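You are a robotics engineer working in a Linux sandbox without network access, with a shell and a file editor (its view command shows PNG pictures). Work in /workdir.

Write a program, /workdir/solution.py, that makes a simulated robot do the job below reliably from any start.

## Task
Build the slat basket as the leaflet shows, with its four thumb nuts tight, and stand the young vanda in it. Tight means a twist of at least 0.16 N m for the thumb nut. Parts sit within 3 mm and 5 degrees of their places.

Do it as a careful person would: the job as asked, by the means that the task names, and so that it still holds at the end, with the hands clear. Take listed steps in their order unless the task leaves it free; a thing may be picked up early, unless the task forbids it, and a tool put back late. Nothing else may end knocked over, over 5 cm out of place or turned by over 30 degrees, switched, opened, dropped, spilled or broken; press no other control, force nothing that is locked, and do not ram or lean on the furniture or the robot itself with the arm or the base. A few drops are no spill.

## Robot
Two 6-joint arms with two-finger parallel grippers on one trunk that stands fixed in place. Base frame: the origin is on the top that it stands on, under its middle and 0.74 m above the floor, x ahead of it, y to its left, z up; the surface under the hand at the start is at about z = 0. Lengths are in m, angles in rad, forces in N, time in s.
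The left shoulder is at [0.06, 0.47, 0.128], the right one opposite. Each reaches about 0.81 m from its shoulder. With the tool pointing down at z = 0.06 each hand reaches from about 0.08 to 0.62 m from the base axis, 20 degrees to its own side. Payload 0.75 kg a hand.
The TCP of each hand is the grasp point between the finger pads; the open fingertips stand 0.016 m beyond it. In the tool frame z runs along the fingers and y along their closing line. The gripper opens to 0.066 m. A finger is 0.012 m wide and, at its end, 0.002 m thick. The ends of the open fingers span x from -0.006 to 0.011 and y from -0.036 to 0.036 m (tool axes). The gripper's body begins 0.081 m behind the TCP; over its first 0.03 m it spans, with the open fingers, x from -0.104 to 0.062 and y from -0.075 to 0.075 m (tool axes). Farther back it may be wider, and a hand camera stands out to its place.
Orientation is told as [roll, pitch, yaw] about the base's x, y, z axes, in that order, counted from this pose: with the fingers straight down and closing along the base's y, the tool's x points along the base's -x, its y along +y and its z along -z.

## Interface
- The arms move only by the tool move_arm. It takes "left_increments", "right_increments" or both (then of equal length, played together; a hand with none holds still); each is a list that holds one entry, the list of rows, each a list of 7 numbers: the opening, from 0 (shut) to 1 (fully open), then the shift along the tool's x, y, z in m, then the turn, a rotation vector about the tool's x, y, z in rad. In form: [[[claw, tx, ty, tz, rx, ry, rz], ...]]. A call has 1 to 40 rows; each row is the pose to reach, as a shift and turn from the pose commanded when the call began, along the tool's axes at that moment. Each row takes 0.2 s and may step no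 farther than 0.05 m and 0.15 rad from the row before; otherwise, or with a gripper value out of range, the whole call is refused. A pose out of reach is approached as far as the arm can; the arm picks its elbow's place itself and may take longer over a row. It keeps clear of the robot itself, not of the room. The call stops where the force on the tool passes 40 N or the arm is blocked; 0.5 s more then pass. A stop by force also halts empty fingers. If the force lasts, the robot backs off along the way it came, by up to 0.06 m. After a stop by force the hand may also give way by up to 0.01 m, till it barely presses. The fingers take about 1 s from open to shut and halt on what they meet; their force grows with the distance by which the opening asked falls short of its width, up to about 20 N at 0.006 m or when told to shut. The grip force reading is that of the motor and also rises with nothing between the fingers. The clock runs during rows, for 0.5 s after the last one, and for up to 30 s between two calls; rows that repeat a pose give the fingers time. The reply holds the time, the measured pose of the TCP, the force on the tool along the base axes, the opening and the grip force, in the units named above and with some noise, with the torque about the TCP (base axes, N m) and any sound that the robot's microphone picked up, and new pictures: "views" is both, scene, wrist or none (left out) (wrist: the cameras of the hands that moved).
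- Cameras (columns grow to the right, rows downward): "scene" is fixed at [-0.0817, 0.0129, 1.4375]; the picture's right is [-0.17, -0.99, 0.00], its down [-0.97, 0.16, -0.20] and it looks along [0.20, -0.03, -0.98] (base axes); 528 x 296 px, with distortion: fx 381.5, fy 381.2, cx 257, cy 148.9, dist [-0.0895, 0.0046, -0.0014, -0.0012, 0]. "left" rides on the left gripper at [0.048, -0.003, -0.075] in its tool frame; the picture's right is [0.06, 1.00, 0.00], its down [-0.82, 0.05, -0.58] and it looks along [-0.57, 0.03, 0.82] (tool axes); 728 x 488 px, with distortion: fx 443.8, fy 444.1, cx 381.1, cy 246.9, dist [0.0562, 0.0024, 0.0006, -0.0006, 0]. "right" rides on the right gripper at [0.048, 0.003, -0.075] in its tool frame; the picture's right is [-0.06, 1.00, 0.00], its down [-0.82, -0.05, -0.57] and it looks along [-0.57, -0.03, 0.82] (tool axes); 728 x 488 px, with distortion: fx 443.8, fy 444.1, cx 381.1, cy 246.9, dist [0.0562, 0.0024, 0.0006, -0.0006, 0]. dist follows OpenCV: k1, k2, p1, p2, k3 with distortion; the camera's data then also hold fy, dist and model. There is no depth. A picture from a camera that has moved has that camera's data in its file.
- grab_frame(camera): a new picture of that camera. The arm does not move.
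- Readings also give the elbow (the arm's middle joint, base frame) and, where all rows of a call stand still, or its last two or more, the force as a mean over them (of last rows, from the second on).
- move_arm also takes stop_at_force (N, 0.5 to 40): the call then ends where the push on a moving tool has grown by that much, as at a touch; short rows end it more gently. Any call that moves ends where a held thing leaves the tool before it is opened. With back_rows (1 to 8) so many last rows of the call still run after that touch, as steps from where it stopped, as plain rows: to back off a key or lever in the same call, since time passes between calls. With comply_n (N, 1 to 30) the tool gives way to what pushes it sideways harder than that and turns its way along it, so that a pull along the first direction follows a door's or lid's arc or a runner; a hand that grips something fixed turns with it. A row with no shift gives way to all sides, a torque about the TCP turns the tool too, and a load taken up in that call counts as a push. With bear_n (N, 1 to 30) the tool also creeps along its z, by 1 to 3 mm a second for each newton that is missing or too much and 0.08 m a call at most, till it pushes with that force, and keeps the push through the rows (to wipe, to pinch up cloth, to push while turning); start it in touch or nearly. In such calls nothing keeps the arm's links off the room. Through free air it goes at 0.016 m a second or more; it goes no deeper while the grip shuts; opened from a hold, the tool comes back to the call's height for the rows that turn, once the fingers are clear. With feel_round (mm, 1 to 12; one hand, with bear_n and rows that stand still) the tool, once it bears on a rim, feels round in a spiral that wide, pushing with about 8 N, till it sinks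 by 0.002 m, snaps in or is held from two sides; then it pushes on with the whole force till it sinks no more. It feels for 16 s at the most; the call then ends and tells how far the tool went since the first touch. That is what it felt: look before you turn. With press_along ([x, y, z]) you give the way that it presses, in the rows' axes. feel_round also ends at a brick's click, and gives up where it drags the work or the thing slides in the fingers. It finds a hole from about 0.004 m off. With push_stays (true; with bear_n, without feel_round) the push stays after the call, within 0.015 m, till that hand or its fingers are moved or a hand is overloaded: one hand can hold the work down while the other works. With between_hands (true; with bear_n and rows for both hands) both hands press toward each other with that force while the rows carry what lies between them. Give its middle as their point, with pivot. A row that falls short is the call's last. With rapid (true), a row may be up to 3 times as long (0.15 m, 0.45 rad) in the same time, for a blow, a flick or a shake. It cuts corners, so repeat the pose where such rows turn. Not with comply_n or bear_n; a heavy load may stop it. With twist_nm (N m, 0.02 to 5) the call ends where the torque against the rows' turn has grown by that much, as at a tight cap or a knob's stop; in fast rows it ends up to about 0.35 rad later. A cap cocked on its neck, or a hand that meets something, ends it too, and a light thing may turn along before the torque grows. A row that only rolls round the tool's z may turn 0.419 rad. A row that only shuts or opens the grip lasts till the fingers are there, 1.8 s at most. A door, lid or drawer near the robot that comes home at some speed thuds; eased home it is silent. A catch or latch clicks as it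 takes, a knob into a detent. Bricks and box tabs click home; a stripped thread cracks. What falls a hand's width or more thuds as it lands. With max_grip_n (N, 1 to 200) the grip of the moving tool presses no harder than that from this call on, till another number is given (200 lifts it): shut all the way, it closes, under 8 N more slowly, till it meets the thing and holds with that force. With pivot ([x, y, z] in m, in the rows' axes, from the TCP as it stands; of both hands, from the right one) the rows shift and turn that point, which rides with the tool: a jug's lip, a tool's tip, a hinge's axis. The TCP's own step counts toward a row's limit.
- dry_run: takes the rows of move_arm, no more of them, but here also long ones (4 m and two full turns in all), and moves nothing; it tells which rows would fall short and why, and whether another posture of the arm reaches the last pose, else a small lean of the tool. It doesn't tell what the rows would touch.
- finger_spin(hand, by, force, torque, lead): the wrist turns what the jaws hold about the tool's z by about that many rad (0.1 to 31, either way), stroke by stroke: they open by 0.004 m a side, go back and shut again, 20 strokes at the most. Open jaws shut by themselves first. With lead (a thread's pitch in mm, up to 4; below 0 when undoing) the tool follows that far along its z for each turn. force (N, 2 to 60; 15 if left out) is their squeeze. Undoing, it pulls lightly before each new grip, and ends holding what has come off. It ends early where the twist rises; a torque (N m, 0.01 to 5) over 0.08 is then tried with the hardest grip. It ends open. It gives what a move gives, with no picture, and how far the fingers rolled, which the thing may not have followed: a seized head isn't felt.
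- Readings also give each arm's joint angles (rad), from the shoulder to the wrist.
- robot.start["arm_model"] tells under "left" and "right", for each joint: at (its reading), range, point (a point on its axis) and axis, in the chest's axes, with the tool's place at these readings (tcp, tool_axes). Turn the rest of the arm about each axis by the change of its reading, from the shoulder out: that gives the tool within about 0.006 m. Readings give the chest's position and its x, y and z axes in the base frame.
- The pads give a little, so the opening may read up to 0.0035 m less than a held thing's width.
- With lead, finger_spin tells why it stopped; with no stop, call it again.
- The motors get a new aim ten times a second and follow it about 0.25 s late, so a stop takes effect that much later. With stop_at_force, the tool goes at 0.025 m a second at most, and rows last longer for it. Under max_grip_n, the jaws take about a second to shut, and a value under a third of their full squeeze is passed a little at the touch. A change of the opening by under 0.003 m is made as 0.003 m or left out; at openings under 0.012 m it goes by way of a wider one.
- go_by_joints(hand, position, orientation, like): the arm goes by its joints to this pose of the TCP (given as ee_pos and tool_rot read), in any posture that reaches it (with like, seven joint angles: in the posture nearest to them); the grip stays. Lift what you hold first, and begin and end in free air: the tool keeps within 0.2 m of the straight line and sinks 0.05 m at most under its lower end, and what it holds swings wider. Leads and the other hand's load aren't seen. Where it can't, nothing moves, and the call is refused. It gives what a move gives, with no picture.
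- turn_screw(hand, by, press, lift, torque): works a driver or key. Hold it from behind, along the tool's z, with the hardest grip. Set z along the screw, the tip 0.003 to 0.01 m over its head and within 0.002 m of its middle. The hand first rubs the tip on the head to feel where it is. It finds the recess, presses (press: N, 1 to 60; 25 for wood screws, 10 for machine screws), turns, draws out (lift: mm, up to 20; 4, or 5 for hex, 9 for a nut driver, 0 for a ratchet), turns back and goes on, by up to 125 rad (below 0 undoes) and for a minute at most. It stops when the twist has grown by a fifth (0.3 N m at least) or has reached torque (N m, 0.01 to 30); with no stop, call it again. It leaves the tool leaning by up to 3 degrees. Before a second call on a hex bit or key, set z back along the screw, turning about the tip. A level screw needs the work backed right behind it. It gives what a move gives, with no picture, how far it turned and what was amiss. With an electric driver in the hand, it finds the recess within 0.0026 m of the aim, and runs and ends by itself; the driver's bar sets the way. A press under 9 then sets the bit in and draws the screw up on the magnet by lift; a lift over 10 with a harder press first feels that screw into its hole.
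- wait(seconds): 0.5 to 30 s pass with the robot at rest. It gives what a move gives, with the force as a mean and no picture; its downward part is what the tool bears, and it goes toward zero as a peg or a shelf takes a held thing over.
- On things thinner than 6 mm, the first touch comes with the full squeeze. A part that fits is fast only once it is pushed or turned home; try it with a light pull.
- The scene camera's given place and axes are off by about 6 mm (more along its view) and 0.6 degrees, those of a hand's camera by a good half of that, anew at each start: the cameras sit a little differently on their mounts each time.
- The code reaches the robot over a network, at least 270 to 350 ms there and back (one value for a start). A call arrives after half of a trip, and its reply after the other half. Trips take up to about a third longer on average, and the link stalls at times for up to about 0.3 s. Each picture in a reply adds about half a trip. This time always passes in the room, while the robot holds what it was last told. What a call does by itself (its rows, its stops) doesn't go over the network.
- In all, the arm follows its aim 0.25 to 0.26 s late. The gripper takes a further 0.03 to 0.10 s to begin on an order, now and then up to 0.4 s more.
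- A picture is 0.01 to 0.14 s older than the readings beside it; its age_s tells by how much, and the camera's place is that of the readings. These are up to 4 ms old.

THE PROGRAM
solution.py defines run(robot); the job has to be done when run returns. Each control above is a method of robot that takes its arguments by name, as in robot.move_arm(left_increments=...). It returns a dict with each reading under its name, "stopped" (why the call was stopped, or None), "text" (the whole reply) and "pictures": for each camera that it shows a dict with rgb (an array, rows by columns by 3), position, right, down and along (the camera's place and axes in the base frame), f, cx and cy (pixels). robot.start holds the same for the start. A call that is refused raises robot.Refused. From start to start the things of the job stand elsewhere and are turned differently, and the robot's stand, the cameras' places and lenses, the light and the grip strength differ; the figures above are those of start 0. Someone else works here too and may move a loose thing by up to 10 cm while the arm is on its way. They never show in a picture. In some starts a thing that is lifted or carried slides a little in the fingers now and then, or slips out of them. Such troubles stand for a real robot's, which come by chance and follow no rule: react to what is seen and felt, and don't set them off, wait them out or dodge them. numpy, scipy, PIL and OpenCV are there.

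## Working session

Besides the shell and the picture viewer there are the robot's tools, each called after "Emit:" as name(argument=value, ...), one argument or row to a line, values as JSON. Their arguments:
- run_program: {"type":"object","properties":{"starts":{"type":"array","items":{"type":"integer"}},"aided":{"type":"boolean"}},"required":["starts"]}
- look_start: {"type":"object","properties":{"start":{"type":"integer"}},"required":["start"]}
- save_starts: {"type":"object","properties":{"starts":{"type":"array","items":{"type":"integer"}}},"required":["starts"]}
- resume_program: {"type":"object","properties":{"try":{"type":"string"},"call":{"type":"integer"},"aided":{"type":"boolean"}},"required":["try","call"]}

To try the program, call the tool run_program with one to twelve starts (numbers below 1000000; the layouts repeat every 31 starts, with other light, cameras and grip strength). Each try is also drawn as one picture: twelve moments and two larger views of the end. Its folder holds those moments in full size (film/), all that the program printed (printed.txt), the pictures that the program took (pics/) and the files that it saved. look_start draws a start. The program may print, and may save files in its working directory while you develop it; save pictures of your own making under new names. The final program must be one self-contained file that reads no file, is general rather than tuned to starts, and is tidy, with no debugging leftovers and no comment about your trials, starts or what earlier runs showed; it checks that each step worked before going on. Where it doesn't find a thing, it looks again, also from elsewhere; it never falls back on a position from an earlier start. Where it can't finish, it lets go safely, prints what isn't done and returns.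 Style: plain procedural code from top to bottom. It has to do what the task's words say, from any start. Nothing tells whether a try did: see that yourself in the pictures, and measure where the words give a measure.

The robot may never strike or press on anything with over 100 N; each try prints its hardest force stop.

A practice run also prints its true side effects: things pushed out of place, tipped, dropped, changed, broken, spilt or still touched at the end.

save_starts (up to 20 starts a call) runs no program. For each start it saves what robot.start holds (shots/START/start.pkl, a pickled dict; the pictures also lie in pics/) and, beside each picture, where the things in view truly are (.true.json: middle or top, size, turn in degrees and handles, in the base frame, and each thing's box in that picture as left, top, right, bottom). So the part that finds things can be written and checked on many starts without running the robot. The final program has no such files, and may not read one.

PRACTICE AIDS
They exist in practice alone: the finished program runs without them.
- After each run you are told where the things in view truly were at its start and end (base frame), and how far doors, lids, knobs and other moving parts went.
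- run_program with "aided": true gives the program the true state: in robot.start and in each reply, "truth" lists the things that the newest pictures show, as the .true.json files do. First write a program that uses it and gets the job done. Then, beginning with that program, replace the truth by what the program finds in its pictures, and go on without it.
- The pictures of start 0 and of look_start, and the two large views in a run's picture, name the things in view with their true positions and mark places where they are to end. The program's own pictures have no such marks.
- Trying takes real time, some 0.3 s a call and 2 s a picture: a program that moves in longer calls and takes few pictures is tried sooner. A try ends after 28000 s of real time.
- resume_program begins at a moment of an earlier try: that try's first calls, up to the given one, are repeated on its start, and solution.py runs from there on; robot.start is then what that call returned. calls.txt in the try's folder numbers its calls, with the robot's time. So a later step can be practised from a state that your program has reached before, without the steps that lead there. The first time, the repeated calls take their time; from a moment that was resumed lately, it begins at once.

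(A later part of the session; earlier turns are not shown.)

```bash
cd /workdir; cat dev/m_edge.py dev/m_shape.py
```

```text
from m_kin import *

# ---------------------------------------------------------------- shapes for edge fitting
# A shape is rows of edge samples (point, tangent, the two face normals, a rod's signed radius)
# and the boxes (middle, half size) that hide what lies behind them.


def edge_rows(points, tangents, first=(0, 0, 0), second=(0, 0, 0), radius=0.):
    return np.hstack([np.broadcast_to(np.asarray(a, float), (len(points), 3)) for a in (points, tangents, first, second)]
                     + [np.full((len(points), 1), radius)])


def line_rows(a, b, *rest, step=.0025, **more):
    a, b = np.array(a, float), np.array(b, float)
    count = max(2, int(norm(b - a) / step))
    return edge_rows(a + (np.arange(count)[:, None] + .5) / count * (b - a), (b - a) / norm(b - a), *rest, **more)


def box_shape(middle, half):
    rows, axes = [], np.eye(3)
    for a in range(3):
        b, c = (a + 1) % 3, (a + 2) % 3
        for i, j in ((1, 1), (1, -1), (-1, 1), (-1, -1)) * (half[a] > .002):
            corner, along = middle + i * half[b] * axes[b] + j * half[c] * axes[c], (half[a] - .001) * axes[a]
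            rows.append(line_rows(corner - along, corner + along, i * axes[b], j * axes[c], step=.003 if half[a] > .02 else .002))
    return np.vstack(rows), np.array([[*middle, *half]])


def rod_shape(a, b, radius):
    return np.vstack([line_rows(a, b, radius=r) for r in (radius, -radius)]), np.zeros((0, 6))


def ring_shape(middle, radius, count, face=1, wall=0):
    angle = np.arange(count) * 2 * np.pi / count
    out = np.c_[np.cos(angle), np.sin(angle), 0 * angle]
    return edge_rows(middle + radius * out, np.cross([0, 0, 1], out), (0, 0, face), wall * out), np.zeros((0, 6))


def joined(shapes):
    return tuple(np.vstack(part) for part in zip(*shapes))


def placed(shape, T):
    """The shape moved by T, whose turn is a multiple of a right angle."""
    rows, boxes = shape
    R = T[:3, :3]
    return (np.hstack([carry(T, rows[:, :3]), (rows[:, 3:12].reshape(-1, 3) @ R.T).reshape(-1, 9), rows[:, 12:]]),
            np.hstack([carry(T, boxes[:, :3]), np.abs(boxes[:, 3:] @ R.T)]))


# ---------------------------------------------------------------- pictures

def project(view, points):
    """Pixels of points given in the camera's frame."""
    xy = points[..., :2] / np.maximum(points[..., 2:], 1e-4)
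    x, y = np.moveaxis(np.clip(xy, -3, 3), -1, 0)
    k1, k2, p1, p2, k3 = view.dist
    r = x * x + y * y
    gain = 1 + r * (k1 + r * (k2 + r * k3))
    return np.stack([x * gain + 2 * p1 * x * y + p2 * (r + 2 * x * x), y * gain + p1 * (r + 2 * y * y) + 2 * p2 * x * y], -1) * view.focal + view.centre


def pixel_rays(view, pixels):
    xy = (np.asarray(pixels, float) - view.centre) / view.focal
    ray = np.concatenate([xy, np.ones(xy.shape[:-1] + (1,))], -1)
    for _ in range(5):
        ray[..., :2] += xy - (project(view, ray) - view.centre) / view.focal
    return ray


def on_plane(camera, rays, z):
    way = rays @ camera[:3, :3].T
    return camera[:3, 3] + way * ((z - camera[2, 3]) / np.minimum(way[..., 2:], -1e-3))


def sample(image, pixels):
    grid = np.ascontiguousarray(pixels, np.float32).reshape(-1, pixels.shape[-2], 2)
    out = cv2.remap(image, grid, None, cv2.INTER_LINEAR, borderMode=cv2.BORDER_REPLICATE)
    return out.reshape(pixels.shape[:-1] + image.shape[2:])


def in_sight(view, pixels, margin=4):
    height, width = view.masked.shape
    u, v = np.moveaxis(pixels, -1, 0)
    inside = (u > margin) & (u < width - 1 - margin) & (v > margin) & (v < height - 1 - margin)
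    return inside & ~view.masked[np.clip(v, 0, height - 1).astype(int), np.clip(u, 0, width - 1).astype(int)]


def behind_boxes(boxes, eye, points):
    way = eye - points
    way = np.where(np.abs(way) < 1e-9, 1e-9, way)[:, None]
    middle, half = boxes[:, :3] - points[:, None], np.abs(boxes[:, 3:] - .0003) / np.abs(way)
    enter, leave = (middle / way - half).max(-1), (middle / way + half).min(-1)
    return ((enter < leave) & (leave > 0) & (enter < 1)).any(1)


def visible_edges(view, shape, T, screens=()):
    """Points, pixels and picture normals of the edges in view; T and the screens' poses are in the camera's frame."""
    rows, boxes = shape
    eye = inverse(T)[:3, 3]
    sight = eye - rows[:, :3]
    aside = np.cross(rows[:, 3:6], sight)
    points = rows[:, :3] + rows[:, 12:] * aside / norm(aside)[:, None]
    facing = np.maximum((rows[:, 6:9] * sight).sum(1), (rows[:, 9:12] * sight).sum(1))
    seen = carry(T, points)
    pixels = project(view, seen)
    keep = ((facing > 0) | ~rows[:, 6:12].any(1)) & (seen[:, 2] > .02) & in_sight(view, pixels) & (norm(aside) > .2 * norm(sight))
    for other, pose in [(boxes, T), *screens]:
        back = inverse(pose)
        keep[keep] = ~behind_boxes(other, back[:3, 3], carry(back, seen[keep]))
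    tangent = project(view, carry(T, points[keep] + 1e-4 * rows[keep, 3:6])) - pixels[keep]
    return points[keep], pixels[keep], tangent[:, ::-1] * [-1, 1] / (norm(tangent)[:, None] + 1e-12)


def edge_peaks(view, pixels, normals, reach):
    """Offsets along the normals and weights of the four strongest edges near each pixel."""
    line = pixels[:, None] + np.arange(-reach - 2, reach + 3)[:, None] * normals[:, None]
    profile = sum(sample(view.lab, line + k * normals[:, None, ::-1] * [-1, 1]) for k in (-1.5, 0, 1.5)) / 3
    slope = norm(profile[:, 2:] - profile[:, :-2]) / 2
    a, b, c = slope[:, :-2], slope[:, 1:-1], slope[:, 2:]
    offset = np.arange(-reach, reach + 1) + np.clip(.5 * (a - c) / (a - 2 * b + c - 1e-9), -.5, .5)
    strength = np.where((b >= a) & (b > c) & in_sight(view, line[:, 2:-2], 2), b, 0)
    best = np.argsort(-strength, 1)[:, :4]
    return np.take_along_axis(offset, best, 1), np.clip((np.take_along_axis(strength, best, 1) - .9) / 5, 0, 1)


def edge_motion(view, T, points, normals):
    """Pixels that each edge moves along its normal for a twist of the body."""
    seen = carry(T, points)
    push = normals * view.focal / seen[:, 2:]
    push = np.c_[push, -(push * seen[:, :2]).sum(1) / seen[:, 2]] @ T[:3, :3]
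    return np.c_[push, np.cross(points, push)]


def fit_edges(view, shape, start, spread, screens=(), reach=10):
    """Fits a shape's pose in the camera's frame to the picture's edges, from start with the covariance spread."""
    T, stiffness = start, np.linalg.inv(spread)
    for width in ([reach] if reach > 12 else []) + [min(reach, 8), 4, 3]:
        points, pixels, normals = visible_edges(view, shape, T, screens)
        if len(points) < 12:
            return None
        offset, strength = edge_peaks(view, pixels, normals, width)
        target = (pixels * normals).sum(1)[:, None] + offset
        for blur in np.geomspace(max(.5 * width, 1.), max(.2 * width, .8), 5) if width > 3 else (.8, .7, .7):
            miss = target - (project(view, carry(T, points)) * normals).sum(1)[:, None]
            weight = strength * np.exp(-.5 * (miss / blur) ** 2)
            weight /= weight.sum(1, keepdims=True) + .12
            J = edge_motion(view, T, points, normals) / max(blur, 1.)
            information, pull = J.T @ (J * weight.sum(1)[:, None]), J.T @ (weight * miss).sum(1) / max(blur, 1.)
            step = np.linalg.solve(information + stiffness, pull - stiffness @ pose_twist(inverse(start) @ T))
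            T = T @ twist_pose(step)
    cover = np.linalg.inv(information + np.diag([1e3] * 3 + [10] * 3))
    matched = ((np.abs(miss) < 1.1) & (strength > .08)).any(1)
    return Record(T=T, count=len(points), support=matched.mean(), matched=matched, points=points,
                  offset=cover @ (pull - information @ step), cover=cover, spread=np.linalg.inv(information + stiffness))


def plain_view(picture):
    lab = cv2.cvtColor(picture['rgb'].astype(np.float32) / 255, cv2.COLOR_RGB2Lab)
    return Record(rgb=picture['rgb'], lab=cv2.GaussianBlur(lab * np.float32([1, 1.3, 1.3]), (0, 0), .7),
                  focal=np.array([picture['f'], picture.get('fy', picture['f'])]), centre=np.array([picture['cx'], picture['cy']]),
                  dist=picture.get('dist', [0] * 5), masked=np.zeros(lab.shape[:2], bool))


def given_camera(picture):
    T = shift(*picture['position'])
    T[:3, :3] = Rotation.from_matrix(np.array([picture['right'], picture['down'], picture['along']]).T).as_matrix()
    return T
from m_edge import *

# ---------------------------------------------------------------- the kit

PITCH = .06            # half the distance between two rods
SLAT_TALL, STRAP_TALL, NUT_TALL, ROD_TOP, FLOOR_TOP = .014, .0025, .012, .111, .028
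HOOP = np.array([[-.027, 0, .003], [-.021, 0, .059], [.021, 0, .059], [.027, 0, .003]])
CORNERS = np.array([[-1, -1], [-1, 1], [1, -1], [1, 1]]) * PITCH

SLAT = joined([box_shape((0, 0, .0073), (.075, .008, .0067))] + [ring_shape((x, 0, .0127), .0028, 14) for x in (-PITCH, PITCH)])
STRAP = joined([box_shape((0, 0, .0015), (.075, .008, .001))] + [ring_shape((x, 0, .002), .0032, 14) for x in (-PITCH, PITCH)]
               + [rod_shape(a + .1 * (b - a), b - .1 * (b - a), .002) for a, b in zip(HOOP, HOOP[1:])])
NUT = joined([ring_shape((0, 0, NUT_TALL), .0113, 36), ring_shape((0, 0, .0005), .0113, 36, -1, 1), ring_shape((0, 0, NUT_TALL), .0025, 14)])
BASE = joined([box_shape((0, y, .0073), (.07475, .00787, .0065)) for y in (-PITCH, PITCH)]
              + [box_shape((x, 0, .021), (.00787, .07475, .0064)) for x in (-.029, 0, .029)]
              + [part for x, y in CORNERS for part in (rod_shape((x, y, .016), (x, y, .095), .00218), rod_shape((x, y, .097), (x, y, .11), .00236),
                                                       ring_shape((x, y, ROD_TOP), .00145, 8))])
SHAPES = {'pale': SLAT, 'dark': SLAT, 'strap': STRAP, 'nut': NUT, 'base': BASE}

# ---------------------------------------------------------------- the hand as its camera sees it

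MOUNT = {'left': twist_pose([.04784, -.00279, -.07441, -.4904, -.462, 1.4594]),
         'right': twist_pose([.04786, .00298, -.07361, -.4693, -.4985, 1.5744])}
FINGER_OUTLINE = {-1: np.array([[17.46, 22.26, -30], [8.65, -.03, 16.75], [-1.38, -.35, 15.81], [-18.28, 4.42, -30]]) / 1000,
                  1: np.array([[17.16, 23.29, -30], [8.41, .46, 17.13], [-1.47, 0, 15.84], [-18.48, 4.83, -30]]) / 1000}
KNUCKLE = np.array([[30.5, 3, -50], [30.5, 32, -50], [-25, 32, -50], [-25, 5, -50]]) / 1000


def on_finger(points, sign, width):
    return (points + [0, width / 2, 0]) * [1, sign, 1]


def finger_shape(width):
    rows = []
    for sign, outline in FINGER_OUTLINE.items():
        points = on_finger(outline, sign, width)
        rows += [line_rows(a + .08 * (b - a), b - .08 * (b - a), step=.001) for a, b in zip(points, points[1:])]
    return np.vstack(rows), np.zeros((0, 6))


def finger_mask(view, mount, width):
    mask = np.zeros(view.masked.shape, np.uint8)
    for sign, outline in FINGER_OUTLINE.items():
        wedge = np.vstack([outline, outline[[0, 3]] + .4 * (outline[[0, 3]] - outline[[1, 2]])])
        for corners in (wedge, KNUCKLE):
            points = np.vstack([np.linspace(a, b, 8) for a, b in zip(corners, np.roll(corners, 1, 0))])
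            pixels = project(view, carry(inverse(mount), on_finger(points, sign, width)))
            cv2.fillConvexPoly(mask, cv2.convexHull(pixels.round().astype(np.int32)), 1)
    return cv2.dilate(mask, np.ones((9, 9), np.uint8)) > 0
```

```bash
cd /workdir; cat dev/m_est.py dev/m_find.py; cat tmp/t2.py dev/rec.py dev/ls.py dev/tu.py
```

```text
from m_shape import *

# ---------------------------------------------------------------- what is known: the arms' errors and the things' places
# One Gaussian holds, for each arm, six joint offsets, four flex gains and the camera's mount, then x, y and yaw of each thing.

ARM_SPREAD = np.array([.02, .02, .02, .03, .04, .04] + [.02, .02, .05, .05] + [.002, .002, .004, .005, .005, .005])
ARM_SLOT = {'left': slice(0, 16), 'right': slice(16, 32)}
SLOTS = 48
PICTURE_SPREAD = np.diag(np.array([.0003] * 3 + [.0012] * 3) ** 2)
FIT_SPREAD = np.diag(np.array([.00015] * 3 + [.01, .003, .001]) ** 2)


def new_belief():
    return np.zeros(32 + 3 * SLOTS), np.diag(np.r_[ARM_SPREAD, ARM_SPREAD, np.ones(3 * SLOTS)] ** 2)


def gravity_loads(side, q):
    """Rough gravity torques on the second to the fifth joint."""
    shoulder, elbow, wrist, tcp = arm_frames(side, q)
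    masses = [elbow[..., :3, 3], wrist[..., :3, 3], (wrist[..., :3, 3] + tcp[..., :3, 3]) / 2]
    joints = [(shoulder, 1, masses), (elbow, 1, masses[1:]), (elbow @ shift(z=FOREARM), 2, masses[2:]), (wrist, 1, masses[2:])]
    return np.stack([sum((np.cross(m - T[..., :3, 3], [0, 0, -1]) * T[..., :3, axis]).sum(-1) for m in loads) / len(loads) for T, axis, loads in joints], -1)


def joint_errors(side, q, errors):
    flex = gravity_loads(side, q) * errors[..., 6:10]
    return errors[..., :6] + np.concatenate([0 * flex[..., :1], flex, 0 * flex[..., :1]], -1)


def true_pose(job, side, q):
    return forward(side, q + joint_errors(side, q, job.mean[ARM_SLOT[side]]))


def joints_for(job, side, T):
    """The joint readings at which the TCP truly has the pose T."""
    q = solve_joints(side, T)
    return q - joint_errors(side, q, job.mean[ARM_SLOT[side]])


def camera_mount(side, errors):
    return MOUNT[side] @ twist_pose(errors[10:])


def camera_pose(view, errors):
    return forward(view.side, view.q + joint_errors(view.side, view.q, errors)) @ camera_mount(view.side, errors)


def camera_of(job, view):
    return camera_pose(view, job.mean[ARM_SLOT[view.side]])


def adjoint(T):
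    A = np.zeros((6, 6))
    A[:3, :3] = A[3:, 3:] = T[:3, :3]
    A[:3, 3:] = np.cross(T[:3, 3], T[:3, :3].T).T
    return A


def camera_motion(job, view):
    """The camera's pose and its twist, in its own frame, for a change of each entry of the belief."""
    errors = job.mean[ARM_SLOT[view.side]]
    camera = camera_pose(view, errors)
    J = np.zeros((6, len(job.mean)))
    J[:, ARM_SLOT[view.side]] = np.array([pose_twist(inverse(camera) @ camera_pose(view, errors + d)) for d in np.eye(16) * 1e-6]).T * 1e6
    return camera, J


def pose_of(job, thing):
    return flat_pose(*job.mean[thing.slot])


def put_thing(job, thing, T, spread=.02):
    """Forgets where the thing was and takes it to be near T."""
    job.mean[thing.slot] = T[0, 3], T[1, 3], yaw_of(T)
    job.cover[thing.slot, :] = job.cover[:, thing.slot] = 0
    job.cover[thing.slot, thing.slot] = np.diag([spread, spread, 10 * spread]) ** 2


def add_thing(job, kind, T):
    taken = [thing.slot.start for thing in job.things]
    first = next(k for k in range(32, len(job.mean), 3) if k not in taken)
    job.things.append(Record(kind=kind, slot=slice(first, first + 3), seen=0, missed=0, tries=0, name=job.names))
    job.names += 1
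    put_thing(job, job.things[-1], T)
    return job.things[-1]


def expected(job, camera, motion, thing):
    """The thing's pose in the camera's frame, how it depends on the belief and on the picture's own error, and its covariance."""
    B = pose_of(job, thing)
    T = inverse(camera) @ B
    A = adjoint(inverse(T))
    J = -A @ motion
    J[:2, thing.slot.start:thing.slot.start + 2] = B[:2, :2].T
    J[5, thing.slot.start + 2] = 1
    return T, J, A, J @ job.cover @ J.T + A @ PICTURE_SPREAD @ A.T + FIT_SPREAD


def absorb(job, J, miss, noise):
    PJ = job.cover @ J.T
    gain = np.linalg.solve(J @ PJ + noise, PJ.T).T
    job.mean += gain @ miss
    job.cover -= gain @ PJ.T
    job.cover = (job.cover + job.cover.T) / 2


def surprise(fit, T, spread):
    miss = fit.offset - pose_twist(inverse(fit.T) @ T)
    return miss, miss @ np.linalg.solve(spread + fit.cover, miss)


def learn(job, view, sightings):
    """Updates the belief from the things fitted in one picture; a thing far from where it was expected has been moved."""
    camera, motion = camera_motion(job, view)
    rows = []
    for thing, fit in sightings:
        for _ in range(2):
            T, J, A, spread = expected(job, camera, motion, thing)
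            miss, size = surprise(fit, T, spread)
            if size < 30:
                rows.append((J, miss, A, fit.cover + FIT_SPREAD))
                break
            put_thing(job, thing, camera @ fit.T)
        thing.seen, thing.missed = thing.seen + 1, 0
    if rows:
        J, miss, A, noise = zip(*rows)
        absorb(job, np.vstack(J), np.concatenate(miss), block_diag(*noise) + np.vstack(A) @ PICTURE_SPREAD @ np.vstack(A).T)


def learn_mount(job, view):
    """The fingers' outline tells how the camera sits on the hand."""
    slot = np.arange(len(job.mean))[ARM_SLOT[view.side]][10:]
    mount = MOUNT[view.side] @ twist_pose(job.mean[slot])
    A = adjoint(mount)
    bare = Record(**{**vars(view), 'masked': np.zeros_like(view.masked)})
    fit = fit_edges(bare, finger_shape(view.width), inverse(mount), A @ np.diag(ARM_SPREAD[10:] ** 2) @ A.T, reach=36)
    if fit and fit.support > .8:
        J = np.zeros((6, len(job.mean)))
        J[:, slot] = -A
        absorb(job, J, surprise(fit, inverse(mount), np.eye(6))[0], 2 * fit.cover + np.diag([.0003] * 3 + [.006] * 3) ** 2)
        return True
    return False


def hand_view(job, reply, side):
    view = plain_view(reply['pictures'][side])
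    view.side, view.q, view.width = side, solve_joints(side, read_pose(reply, side)), reply[side + '_grip_width']
    hide_fingers(job, view)
    return view


def hide_fingers(job, view):
    view.masked = finger_mask(view, camera_mount(view.side, job.mean[ARM_SLOT[view.side]]), view.width)
from m_est import *

# ---------------------------------------------------------------- finding loose things by their holes

TABLE_CORNER, TABLE_CELLS = np.array([-.12, -.68]), (840, 1360)    # a top view with 1 mm cells


def top_pixels(view, camera, z):
    rows, columns = TABLE_CELLS
    x, y = np.meshgrid(np.arange(3.5, rows, 8), np.arange(3.5, columns, 8), indexing='ij')
    points = np.dstack([x / 1000 + TABLE_CORNER[0], y / 1000 + TABLE_CORNER[1], np.full(x.shape, z)])
    seen = carry(inverse(camera), points)
    pixels = np.where((seen[..., 2:] > .3 * norm(seen)[..., None]) & (norm(seen)[..., None] < 2 * camera[2, 3]), project(view, seen), -1e4)
    return cv2.resize(pixels.astype(np.float32), (columns, rows))


def table_grey(views):
    return np.median(np.vstack([view.rgb[::6, ::6][~view.masked[::6, ::6]] for view in views]), 0)


def holes_in(view, camera):
    """Pixels of spots that are darker than all round them and about as large as the parts' holes."""
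    pixels = top_pixels(view, camera, .01)
    free = cv2.erode(cv2.remap((~view.masked).astype(np.uint8), pixels, None, cv2.INTER_NEAREST), np.ones((11, 11), np.uint8))
    x, y, w, h = cv2.boundingRect(free)
    if min(w, h) < 20:
        return np.zeros((0, 2))
    pixels, free = pixels[y:y + h, x:x + w], free[y:y + h, x:x + w]
    light = cv2.GaussianBlur(np.log(sample(view.rgb[..., 0].astype(np.float32), pixels) + 12), (0, 0), 1)
    around = [np.roll(light, (round(5 * np.cos(a)), round(5 * np.sin(a))), (0, 1)) for a in np.arange(12) * np.pi / 6]
    depth = cv2.GaussianBlur((np.min(around, 0) + np.mean(around, 0)) / 2 - light, (0, 0), 1)
    rows, columns = np.nonzero((depth == cv2.dilate(depth, np.ones((9, 9), np.uint8))) & (depth > .09) & (np.min(around, 0) - light > .07) & (free > 0))
    found = []
    for k in np.argsort(-depth[rows, columns])[:40]:
        window = np.s_[max(rows[k] - 3, 0):rows[k] + 4, max(columns[k] - 3, 0):columns[k] + 4]
        weight = np.maximum(depth[window] - .3 * depth[rows[k], columns[k]], 0)
        found.append((pixels[window] * weight[..., None]).sum((0, 1)) / weight.sum())
    return np.reshape(found, (-1, 2))


def colour_kind(job, view, T, points):
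    """What the colour at these points of a body is like: pale or dark wood, brass, or no colour at all."""
    pixels = project(view, carry(T, points))
    pixels = pixels[in_sight(view, pixels, 1)]
    if len(pixels) < 4:
        return None
    red, green, blue = np.median(sample(view.rgb, pixels), 0) / job.grey[view.side] + .02
    if red - blue < .17 * red:
        return 'plain'
    hue = (green - blue) / (red - blue)
    return 'brass' if hue > .68 else 'pale' if hue > .38 else 'dark'


BAR_MIDDLE = np.c_[np.r_[-.07, -.068, np.linspace(-.052, -.032, 8), np.linspace(.032, .052, 8), .068, .07], np.zeros(20)]
NUT_FACE = .007 * np.c_[np.cos(np.arange(12) * np.pi / 6), np.sin(np.arange(12) * np.pi / 6)]
FACES = {'pale': (BAR_MIDDLE, SLAT_TALL, ('pale',)), 'dark': (BAR_MIDDLE, SLAT_TALL, ('dark',)),
         'strap': (BAR_MIDDLE, STRAP_TALL, ('plain',)), 'nut': (NUT_FACE, NUT_TALL, ('brass', 'plain', 'pale'))}


def looks_like(job, view, T, kind):
    points, z, colours = FACES[kind]
    return colour_kind(job, view, T, np.c_[points, np.full(len(points), z)]) in colours


def bar_from_hole(view, camera, hole, z):
    """The pose of the bar with this hole at one end whose long edges show best."""
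    spot = on_plane(camera, pixel_rays(view, hole), z)
    poses = flat_pose(spot[0], spot[1], np.radians(np.arange(0, 360, 1.))) @ shift(x=PITCH)
    along = np.linspace(-.072, .072, 30)
    lines = [np.c_[along, np.full(30, sign * y), np.full(30, z)] for sign in (-1, 1) for y in (.006, .01)]
    lines += [np.c_[np.full(30, x), along / 14, np.full(30, z)] for x in (-.073, -.078)]
    pixels = project(view, carry(inverse(camera) @ poses, np.vstack(lines)))
    colour, seen = sample(view.lab, pixels).reshape(360, 3, 2, 30, 3), in_sight(view, pixels).reshape(360, 3, 2, 30).all(2)
    contrast = np.sqrt(norm(colour[:, :, 0] - colour[:, :, 1])) * seen
    inner = np.sqrt(norm(colour[:, 0, 0] - colour[:, 1, 0])) * seen[:, 0] * seen[:, 1]
    score = ((contrast.sum(2) / (seen.sum(2) + 3)) @ [1, 1, .5] - inner.sum(1) / (seen[:, 0].sum(1) + 3)) * (seen[:, :2].sum((1, 2)) > 14)
    return poses[np.argmax(score)]


def body_spread(*sizes):
    return np.diag(sizes) ** 2.


def candidates(job, view, holes):
    """Slats, straps and nuts that fit the picture round these holes, best first."""
    camera, found = camera_of(job, view), []
    for hole in holes:
        spot = on_plane(camera, pixel_rays(view, hole), NUT_TALL)
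        colour = colour_kind(job, view, inverse(camera), spot + np.c_[.8 * NUT_FACE, np.zeros(12)])
        for kind in [kind for kind, face in FACES.items() if colour in face[2]]:
            T = flat_pose(spot[0], spot[1], 0) if kind == 'nut' else bar_from_hole(view, camera, hole, FACES[kind][1])
            fit = fit_edges(view, SHAPES[kind], inverse(camera) @ T, body_spread(.002, .002, .002, .01, .01, .03), reach=5)
            if fit and fit.support > .62 and fit.count > .3 * len(SHAPES[kind][0]) and looks_like(job, view, fit.T, kind):
                found.append((kind, fit))
    kept = []
    for kind, fit in sorted(found, key=lambda item: -item[1].support * item[1].count):
        if not any(overlap(camera @ fit.T, kind, camera @ other.T, sort) for sort, other in kept):
            kept.append((kind, fit))
    return kept


def spine(T, kind):
    return carry(T, np.c_[np.linspace(-.065, .065, 14) * (kind != 'nut'), np.zeros((14, 2))])[:, :2]


def overlap(A, kind, B, sort):
    return norm(spine(A, kind)[:, None] - spine(B, sort)).min() < .013


def level_cameras(job, views):
    """First estimate of the arms' errors, from the known distance between the two holes of a slat lying flat."""
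    for side in SIDES:
        slot, pairs = ARM_SLOT[side], []
        for view in [view for view in views if view.side == side]:
            camera = camera_of(job, view)
            rays = pixel_rays(view, holes_in(view, camera))
            spots = on_plane(camera, rays, .0127)
            for i, j in zip(*np.nonzero(np.triu(np.abs(norm(spots[:, None] - spots) - 2 * PITCH) < .022))):
                line = np.linspace(spots[i], spots[j], 24)[2:-2].reshape(5, 4, 3)
                colours = {colour_kind(job, view, inverse(camera), piece) for piece in line} - {None}
                if colours in ({'pale'}, {'dark'}):
                    pairs.append((view, rays[[i, j]]))
        mean, root = job.mean[slot].copy(), np.linalg.cholesky(job.cover[slot, slot])

        def misses(x):
            cameras = {id(view): camera_pose(view, mean + root @ x) for view in views if view.side == side}
            lengths = np.array([norm(np.diff(on_plane(cameras[id(view)], rays, .0127), axis=0)[0]) for view, rays in pairs])
            size = (lengths - 2 * PITCH) / .0006
            return np.r_[x, size / (1 + size ** 2 / 4) ** .25]

        best = least_squares(misses, np.zeros(16), max_nfev=25)
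        job.mean[slot] = mean + root @ best.x
        data = best.jac[16:]
        job.cover[slot, slot] = root @ np.linalg.inv(np.eye(16) + data.T @ data / 4) @ root.T


def find_base(job, views):
    """The base's pose in each picture that shows it, by matching its outline in a top view and fitting its edges."""
    total, count = 0, .5
    for view in views:
        pixels = top_pixels(view, camera_of(job, view), .02)[2::4, 2::4]
        red, green, blue = np.moveaxis(sample(view.rgb, pixels) / job.grey[view.side], -1, 0)
        seen = in_sight(view, pixels)
        total, count = total + seen * (2. * ((red - blue > .25 * red) & (green - blue > .35 * (red - blue))) - 1), count + seen
    grid = np.dstack([*np.mgrid[-28:29, -28:29] * .004, np.zeros((57, 57))])
    guesses = []
    for yaw in np.radians(np.arange(-90, 90, 4)):
        x, y = np.abs(np.moveaxis(carry(turn(2, -yaw), grid), -1, 0))[:2]
        wood = ((x < .075) & (np.abs(y - PITCH) < .009)) | ((x < .037) & (y < .075))
        pattern = np.where(wood, 1 + 2. * (x > .04), -.8 * ((x < .088) & (y < .088)))
        _, score, _, (column, row) = cv2.minMaxLoc(cv2.filter2D((total / count).astype(np.float32), -1, pattern.astype(np.float32)))
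        guesses.append((score, flat_pose(*(TABLE_CORNER + np.array([row, column]) * .004 + .002), yaw)))
    for _, T in sorted(guesses, key=lambda guess: -guess[0])[:6]:
        fits = [(view, fit_edges(view, BASE, inverse(camera_of(job, view)) @ T, body_spread(.005, .005, .004, .015, .015, .04), reach=14)) for view in views]
        fits = [(view, fit) for view, fit in fits if fit and fit.count > 250 and fit.support > .6]
        if fits:
            return sorted(fits, key=lambda item: -item[1].count)
    return []


def note_base(job, views):
    fits = find_base(job, views)
    for view, fit in fits:
        job.base = job.base or add_thing(job, 'base', camera_of(job, view) @ fit.T)
        learn(job, view, [(job.base, facing_like(job, view, job.base, fit))])
    return bool(fits)


def facing_like(job, view, thing, fit):
    """The fit, turned about the vertical as far as the thing's symmetry allows, to match the thing's known yaw."""
    angle = yaw_of(pose_of(job, thing)) - yaw_of(camera_of(job, view) @ fit.T)
    spin = turn(2, angle if thing.kind == 'nut' else angle - wrap(angle, np.pi))
    A = adjoint(inverse(spin))
    return Record(**{**vars(fit), 'T': fit.T @ spin, 'offset': A @ fit.offset, 'cover': A @ fit.cover @ A.T})


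def inside_basket(job, T):
    return job.base is not None and np.abs((inverse(pose_of(job, job.base)) @ T)[:2, 3]).max() < .072


def note_things(job, view):
    """Enters the loose things that the picture shows, and counts against those that it should show and doesn't."""
    camera, sightings = camera_of(job, view), []
    for kind, fit in candidates(job, view, holes_in(view, camera)):
        T = camera @ fit.T
        if inside_basket(job, T):
            continue
        same = [thing for thing in job.things if thing.kind == kind and norm((pose_of(job, thing) - T)[:2, 3]) < .016]
        thing = same[0] if same else add_thing(job, kind, T)
        sightings.append((thing, facing_like(job, view, thing, fit)))
    learn(job, view, sightings)
    return sightings
import sys; sys.path.insert(0,'dev')
from m_find import *; from tu import *
for s in map(int,sys.argv[1:]):
    L=rec.load(f'007_start{s}'); job=Record(things=[],names=0,base=None); job.mean,job.cover=new_belief(); t0=time.time()
    V={side:[hand_view(job,r,side) for n,kw,r in L[1:] if side in r.get('pictures',{})][:9] for side in SIDES}
    job.grey={}
    for side in SIDES:
        ok=[learn_mount(job,v) for v in V[side][2:4]]
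        for v in V[side]: hide_fingers(job,v)
        job.grey[side]=table_grey(V[side][:6])
    level_cameras(job,V['left'][:6]+V['right'][:6]); m0=job.mean.copy()
    b=[note_base(job,V[side][:6]) for side in SIDES]
    for side in SIDES:
        for v in V[side][:6]: note_things(job,v)
    print(s,b,'base',job.mean[job.base.slot]*1000,'t',round(time.time()-t0))
    for side in SIDES: print('  ',np.degrees(job.mean[ARM_SLOT[side]][:10]),np.degrees(job.mean-m0)[ARM_SLOT[side]][:6])
    tr=truth(s); E=[]; extra=[]
    for th in job.things:
        p=job.mean[th.slot]; t=min(tr,key=lambda t:norm(p[:2]-t['centre'][:2])); d=p[:2]-t['centre'][:2]
        if norm(d)<.015 and th.kind[:4] in t['name']: E.append(np.r_[d*1000,np.degrees(wrap(p[2]-np.radians(t['yaw']),np.pi))*(th.kind!='nut'),th.seen])
        elif th.kind!='base': extra.append((th.kind,p[:2].round(3).tolist(),th.seen))
    E=np.array(E); print('  ',len(E),'mean',E.mean(0),'sd',E.std(0),'minseen',E[:,3].min(),extra)
    pickle.dump(job,open(f'tmp/job{s}.pkl','wb'))
import pickle,time,os
class Rec:
    """records all calls and replies"""
    def __init__(s,robot):
        s._r=robot; s.start=robot.start; s.Refused=robot.Refused; s.f=open('log.pkl','wb'); s.n=0; s.put('start',{},robot.start); s.t0=time.time(); s.last=robot.start
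    def put(s,name,kw,r): pickle.dump((name,kw,r),s.f); s.f.flush(); s.n+=1
    def __getattr__(s,name):
        def call(**kw):
            r=getattr(s._r,name)(**kw); s.put(name,kw,r); s.last=r; return r
        return call
def load(run):
    L=[]
    with open(os.path.join('/workdir/runs',run,'log.pkl'),'rb') as f:
        while True:
            try: L.append(pickle.load(f))
            except (EOFError,pickle.UnpicklingError): return L
# contact sheet of a run's pictures: ls.py run out [call numbers]
import sys; sys.path.insert(0,'/workdir/dev')
import rec; from sheet import sheet
L=rec.load(sys.argv[1]); ks=[int(a) for a in sys.argv[3:]]
if not ks: print([k for k,l in enumerate(L) if l[2].get('pictures')]); sys.exit()
ims=[];lab=[]
for k in ks:
    for c,p in L[k][2]['pictures'].items(): ims.append(p['rgb']); lab.append(f'{k} {c}')
sheet(ims,2 if len(ims)<=6 else 3,f'/workdir/tmp/{sys.argv[2]}.png',labels=lab,scale=1 if len(ims)<=6 else .75)
# test utilities
import sys; sys.path.insert(0,'/workdir/dev')
import rec,glob,os,pickle,json,time; from sheet import sheet
import numpy as np,cv2
np.set_printoptions(suppress=True,linewidth=200,precision=2)
def truth(s):
    out=[]
    for c in('scene','left','right'):
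        for t in json.load(open(f'/workdir/shots/{s%31}/pics/000_{c}.true.json'))['things']:
            if t['centre'] not in [u['centre'] for u in out]: out.append(t)
    return out
def dots(im,uv,col=(0,255,255),r=1.):
    for u in uv:
        if abs(u).max()<3000: cv2.circle(im,(int(u[0]*16),int(u[1]*16)),int(r*16),col,-1 if r<2 else 1,cv2.LINE_AA,shift=4)
    return im
```

View /workdir/start0/pics/000_scene.png

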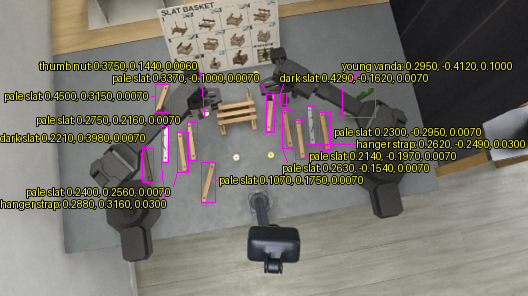

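```bash
cd /workdir; python3 dev/ls.py 007_start3; python3 dev/ls.py 007_start3 a 5 6 7 8 9 10; cat shots/0/pics/000_scene.true.json | head -c 1500
```

```text
[0, 6, 7, 8, 9, 11, 12, 13, 14, 15, 22, 23, 27, 28, 29, 30, 32, 33, 34, 35, 36, 43, 44]
{"time_s": 0.0, "things": [{"name": "dark slat", "centre": [0.456, -0.209, 0.007], "size": [0.15, 0.016, 0.014], "yaw": -1.0, "tilt": 0, "foot_top_z": [0.0, 0.014]}, {"name": "dark slat", "centre": [0.429, -0.162, 0.007], "size": [0.15, 0.016, 0.014], "yaw": -1.0, "tilt": 0, "foot_top_z": [0.0, 0.014], "box": [280, 93, 286, 107]}, {"name": "pale slat", "centre": [0.45, 0.315, 0.007], "size": [0.15, 0.016, 0.014], "yaw": 154.0, "tilt": 0, "foot_top_z": [0.0, 0.014], "box": [155, 84, 169, 112]}, {"name": "pale slat", "centre": [0.275, 0.216, 0.007], "size": [0.15, 0.016, 0.014], "yaw": 0.0, "tilt": 0, "foot_top_z": [0.0, 0.014], "box": [187, 122, 197, 160]}, {"name": "pale slat", "centre": [0.337, -0.1, 0.007], "size": [0.15, 0.016, 0.014], "yaw": -16.0, "tilt": 0, "foot_top_z": [0.0, 0.014], "box": [266, 94, 274, 132]}, {"name": "pale slat", "centre": [0.263, -0.154, 0.007], "size": [0.15, 0.016, 0.014], "yaw": -1.0, "tilt": 0, "foot_top_z": [0.0, 0.014], "box": [282, 110, 293, 148]}, {"name": "dark slat", "centre": [0.447, 0.196, 0.007], "size": [0.15, 0.016, 0.014], "yaw": -7.0, "tilt": 0, "foot_top_z": [0.0, 0.014]}, {"name": "dark slat", "centre": [0.221, 0.398, 0.007], "size": [0.15, 0.016, 0.014], "yaw": -175.0, "tilt": 0, "foot_top_z": [0.0, 0.014], "box": [142, 148, 153, 182]}, {"name": "pale slat", "centre": [0.107, 0.175, 0.007], "size": [0.15, 0.016, 0.014], "yaw": 157.0, "tilt": 0, "foot_top_z": [0.0, 0.014], "box": [201, 162, 215, 202]}, {"name": "pale slat", "cen
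```

```bash
cd /workdir; python3 dev/ls.py 007_start3 a 27 28 29 30 32 33; python3 dev/ls.py 007_start3 b 13 14 15 34 35 36
```

```text
(no output)
```

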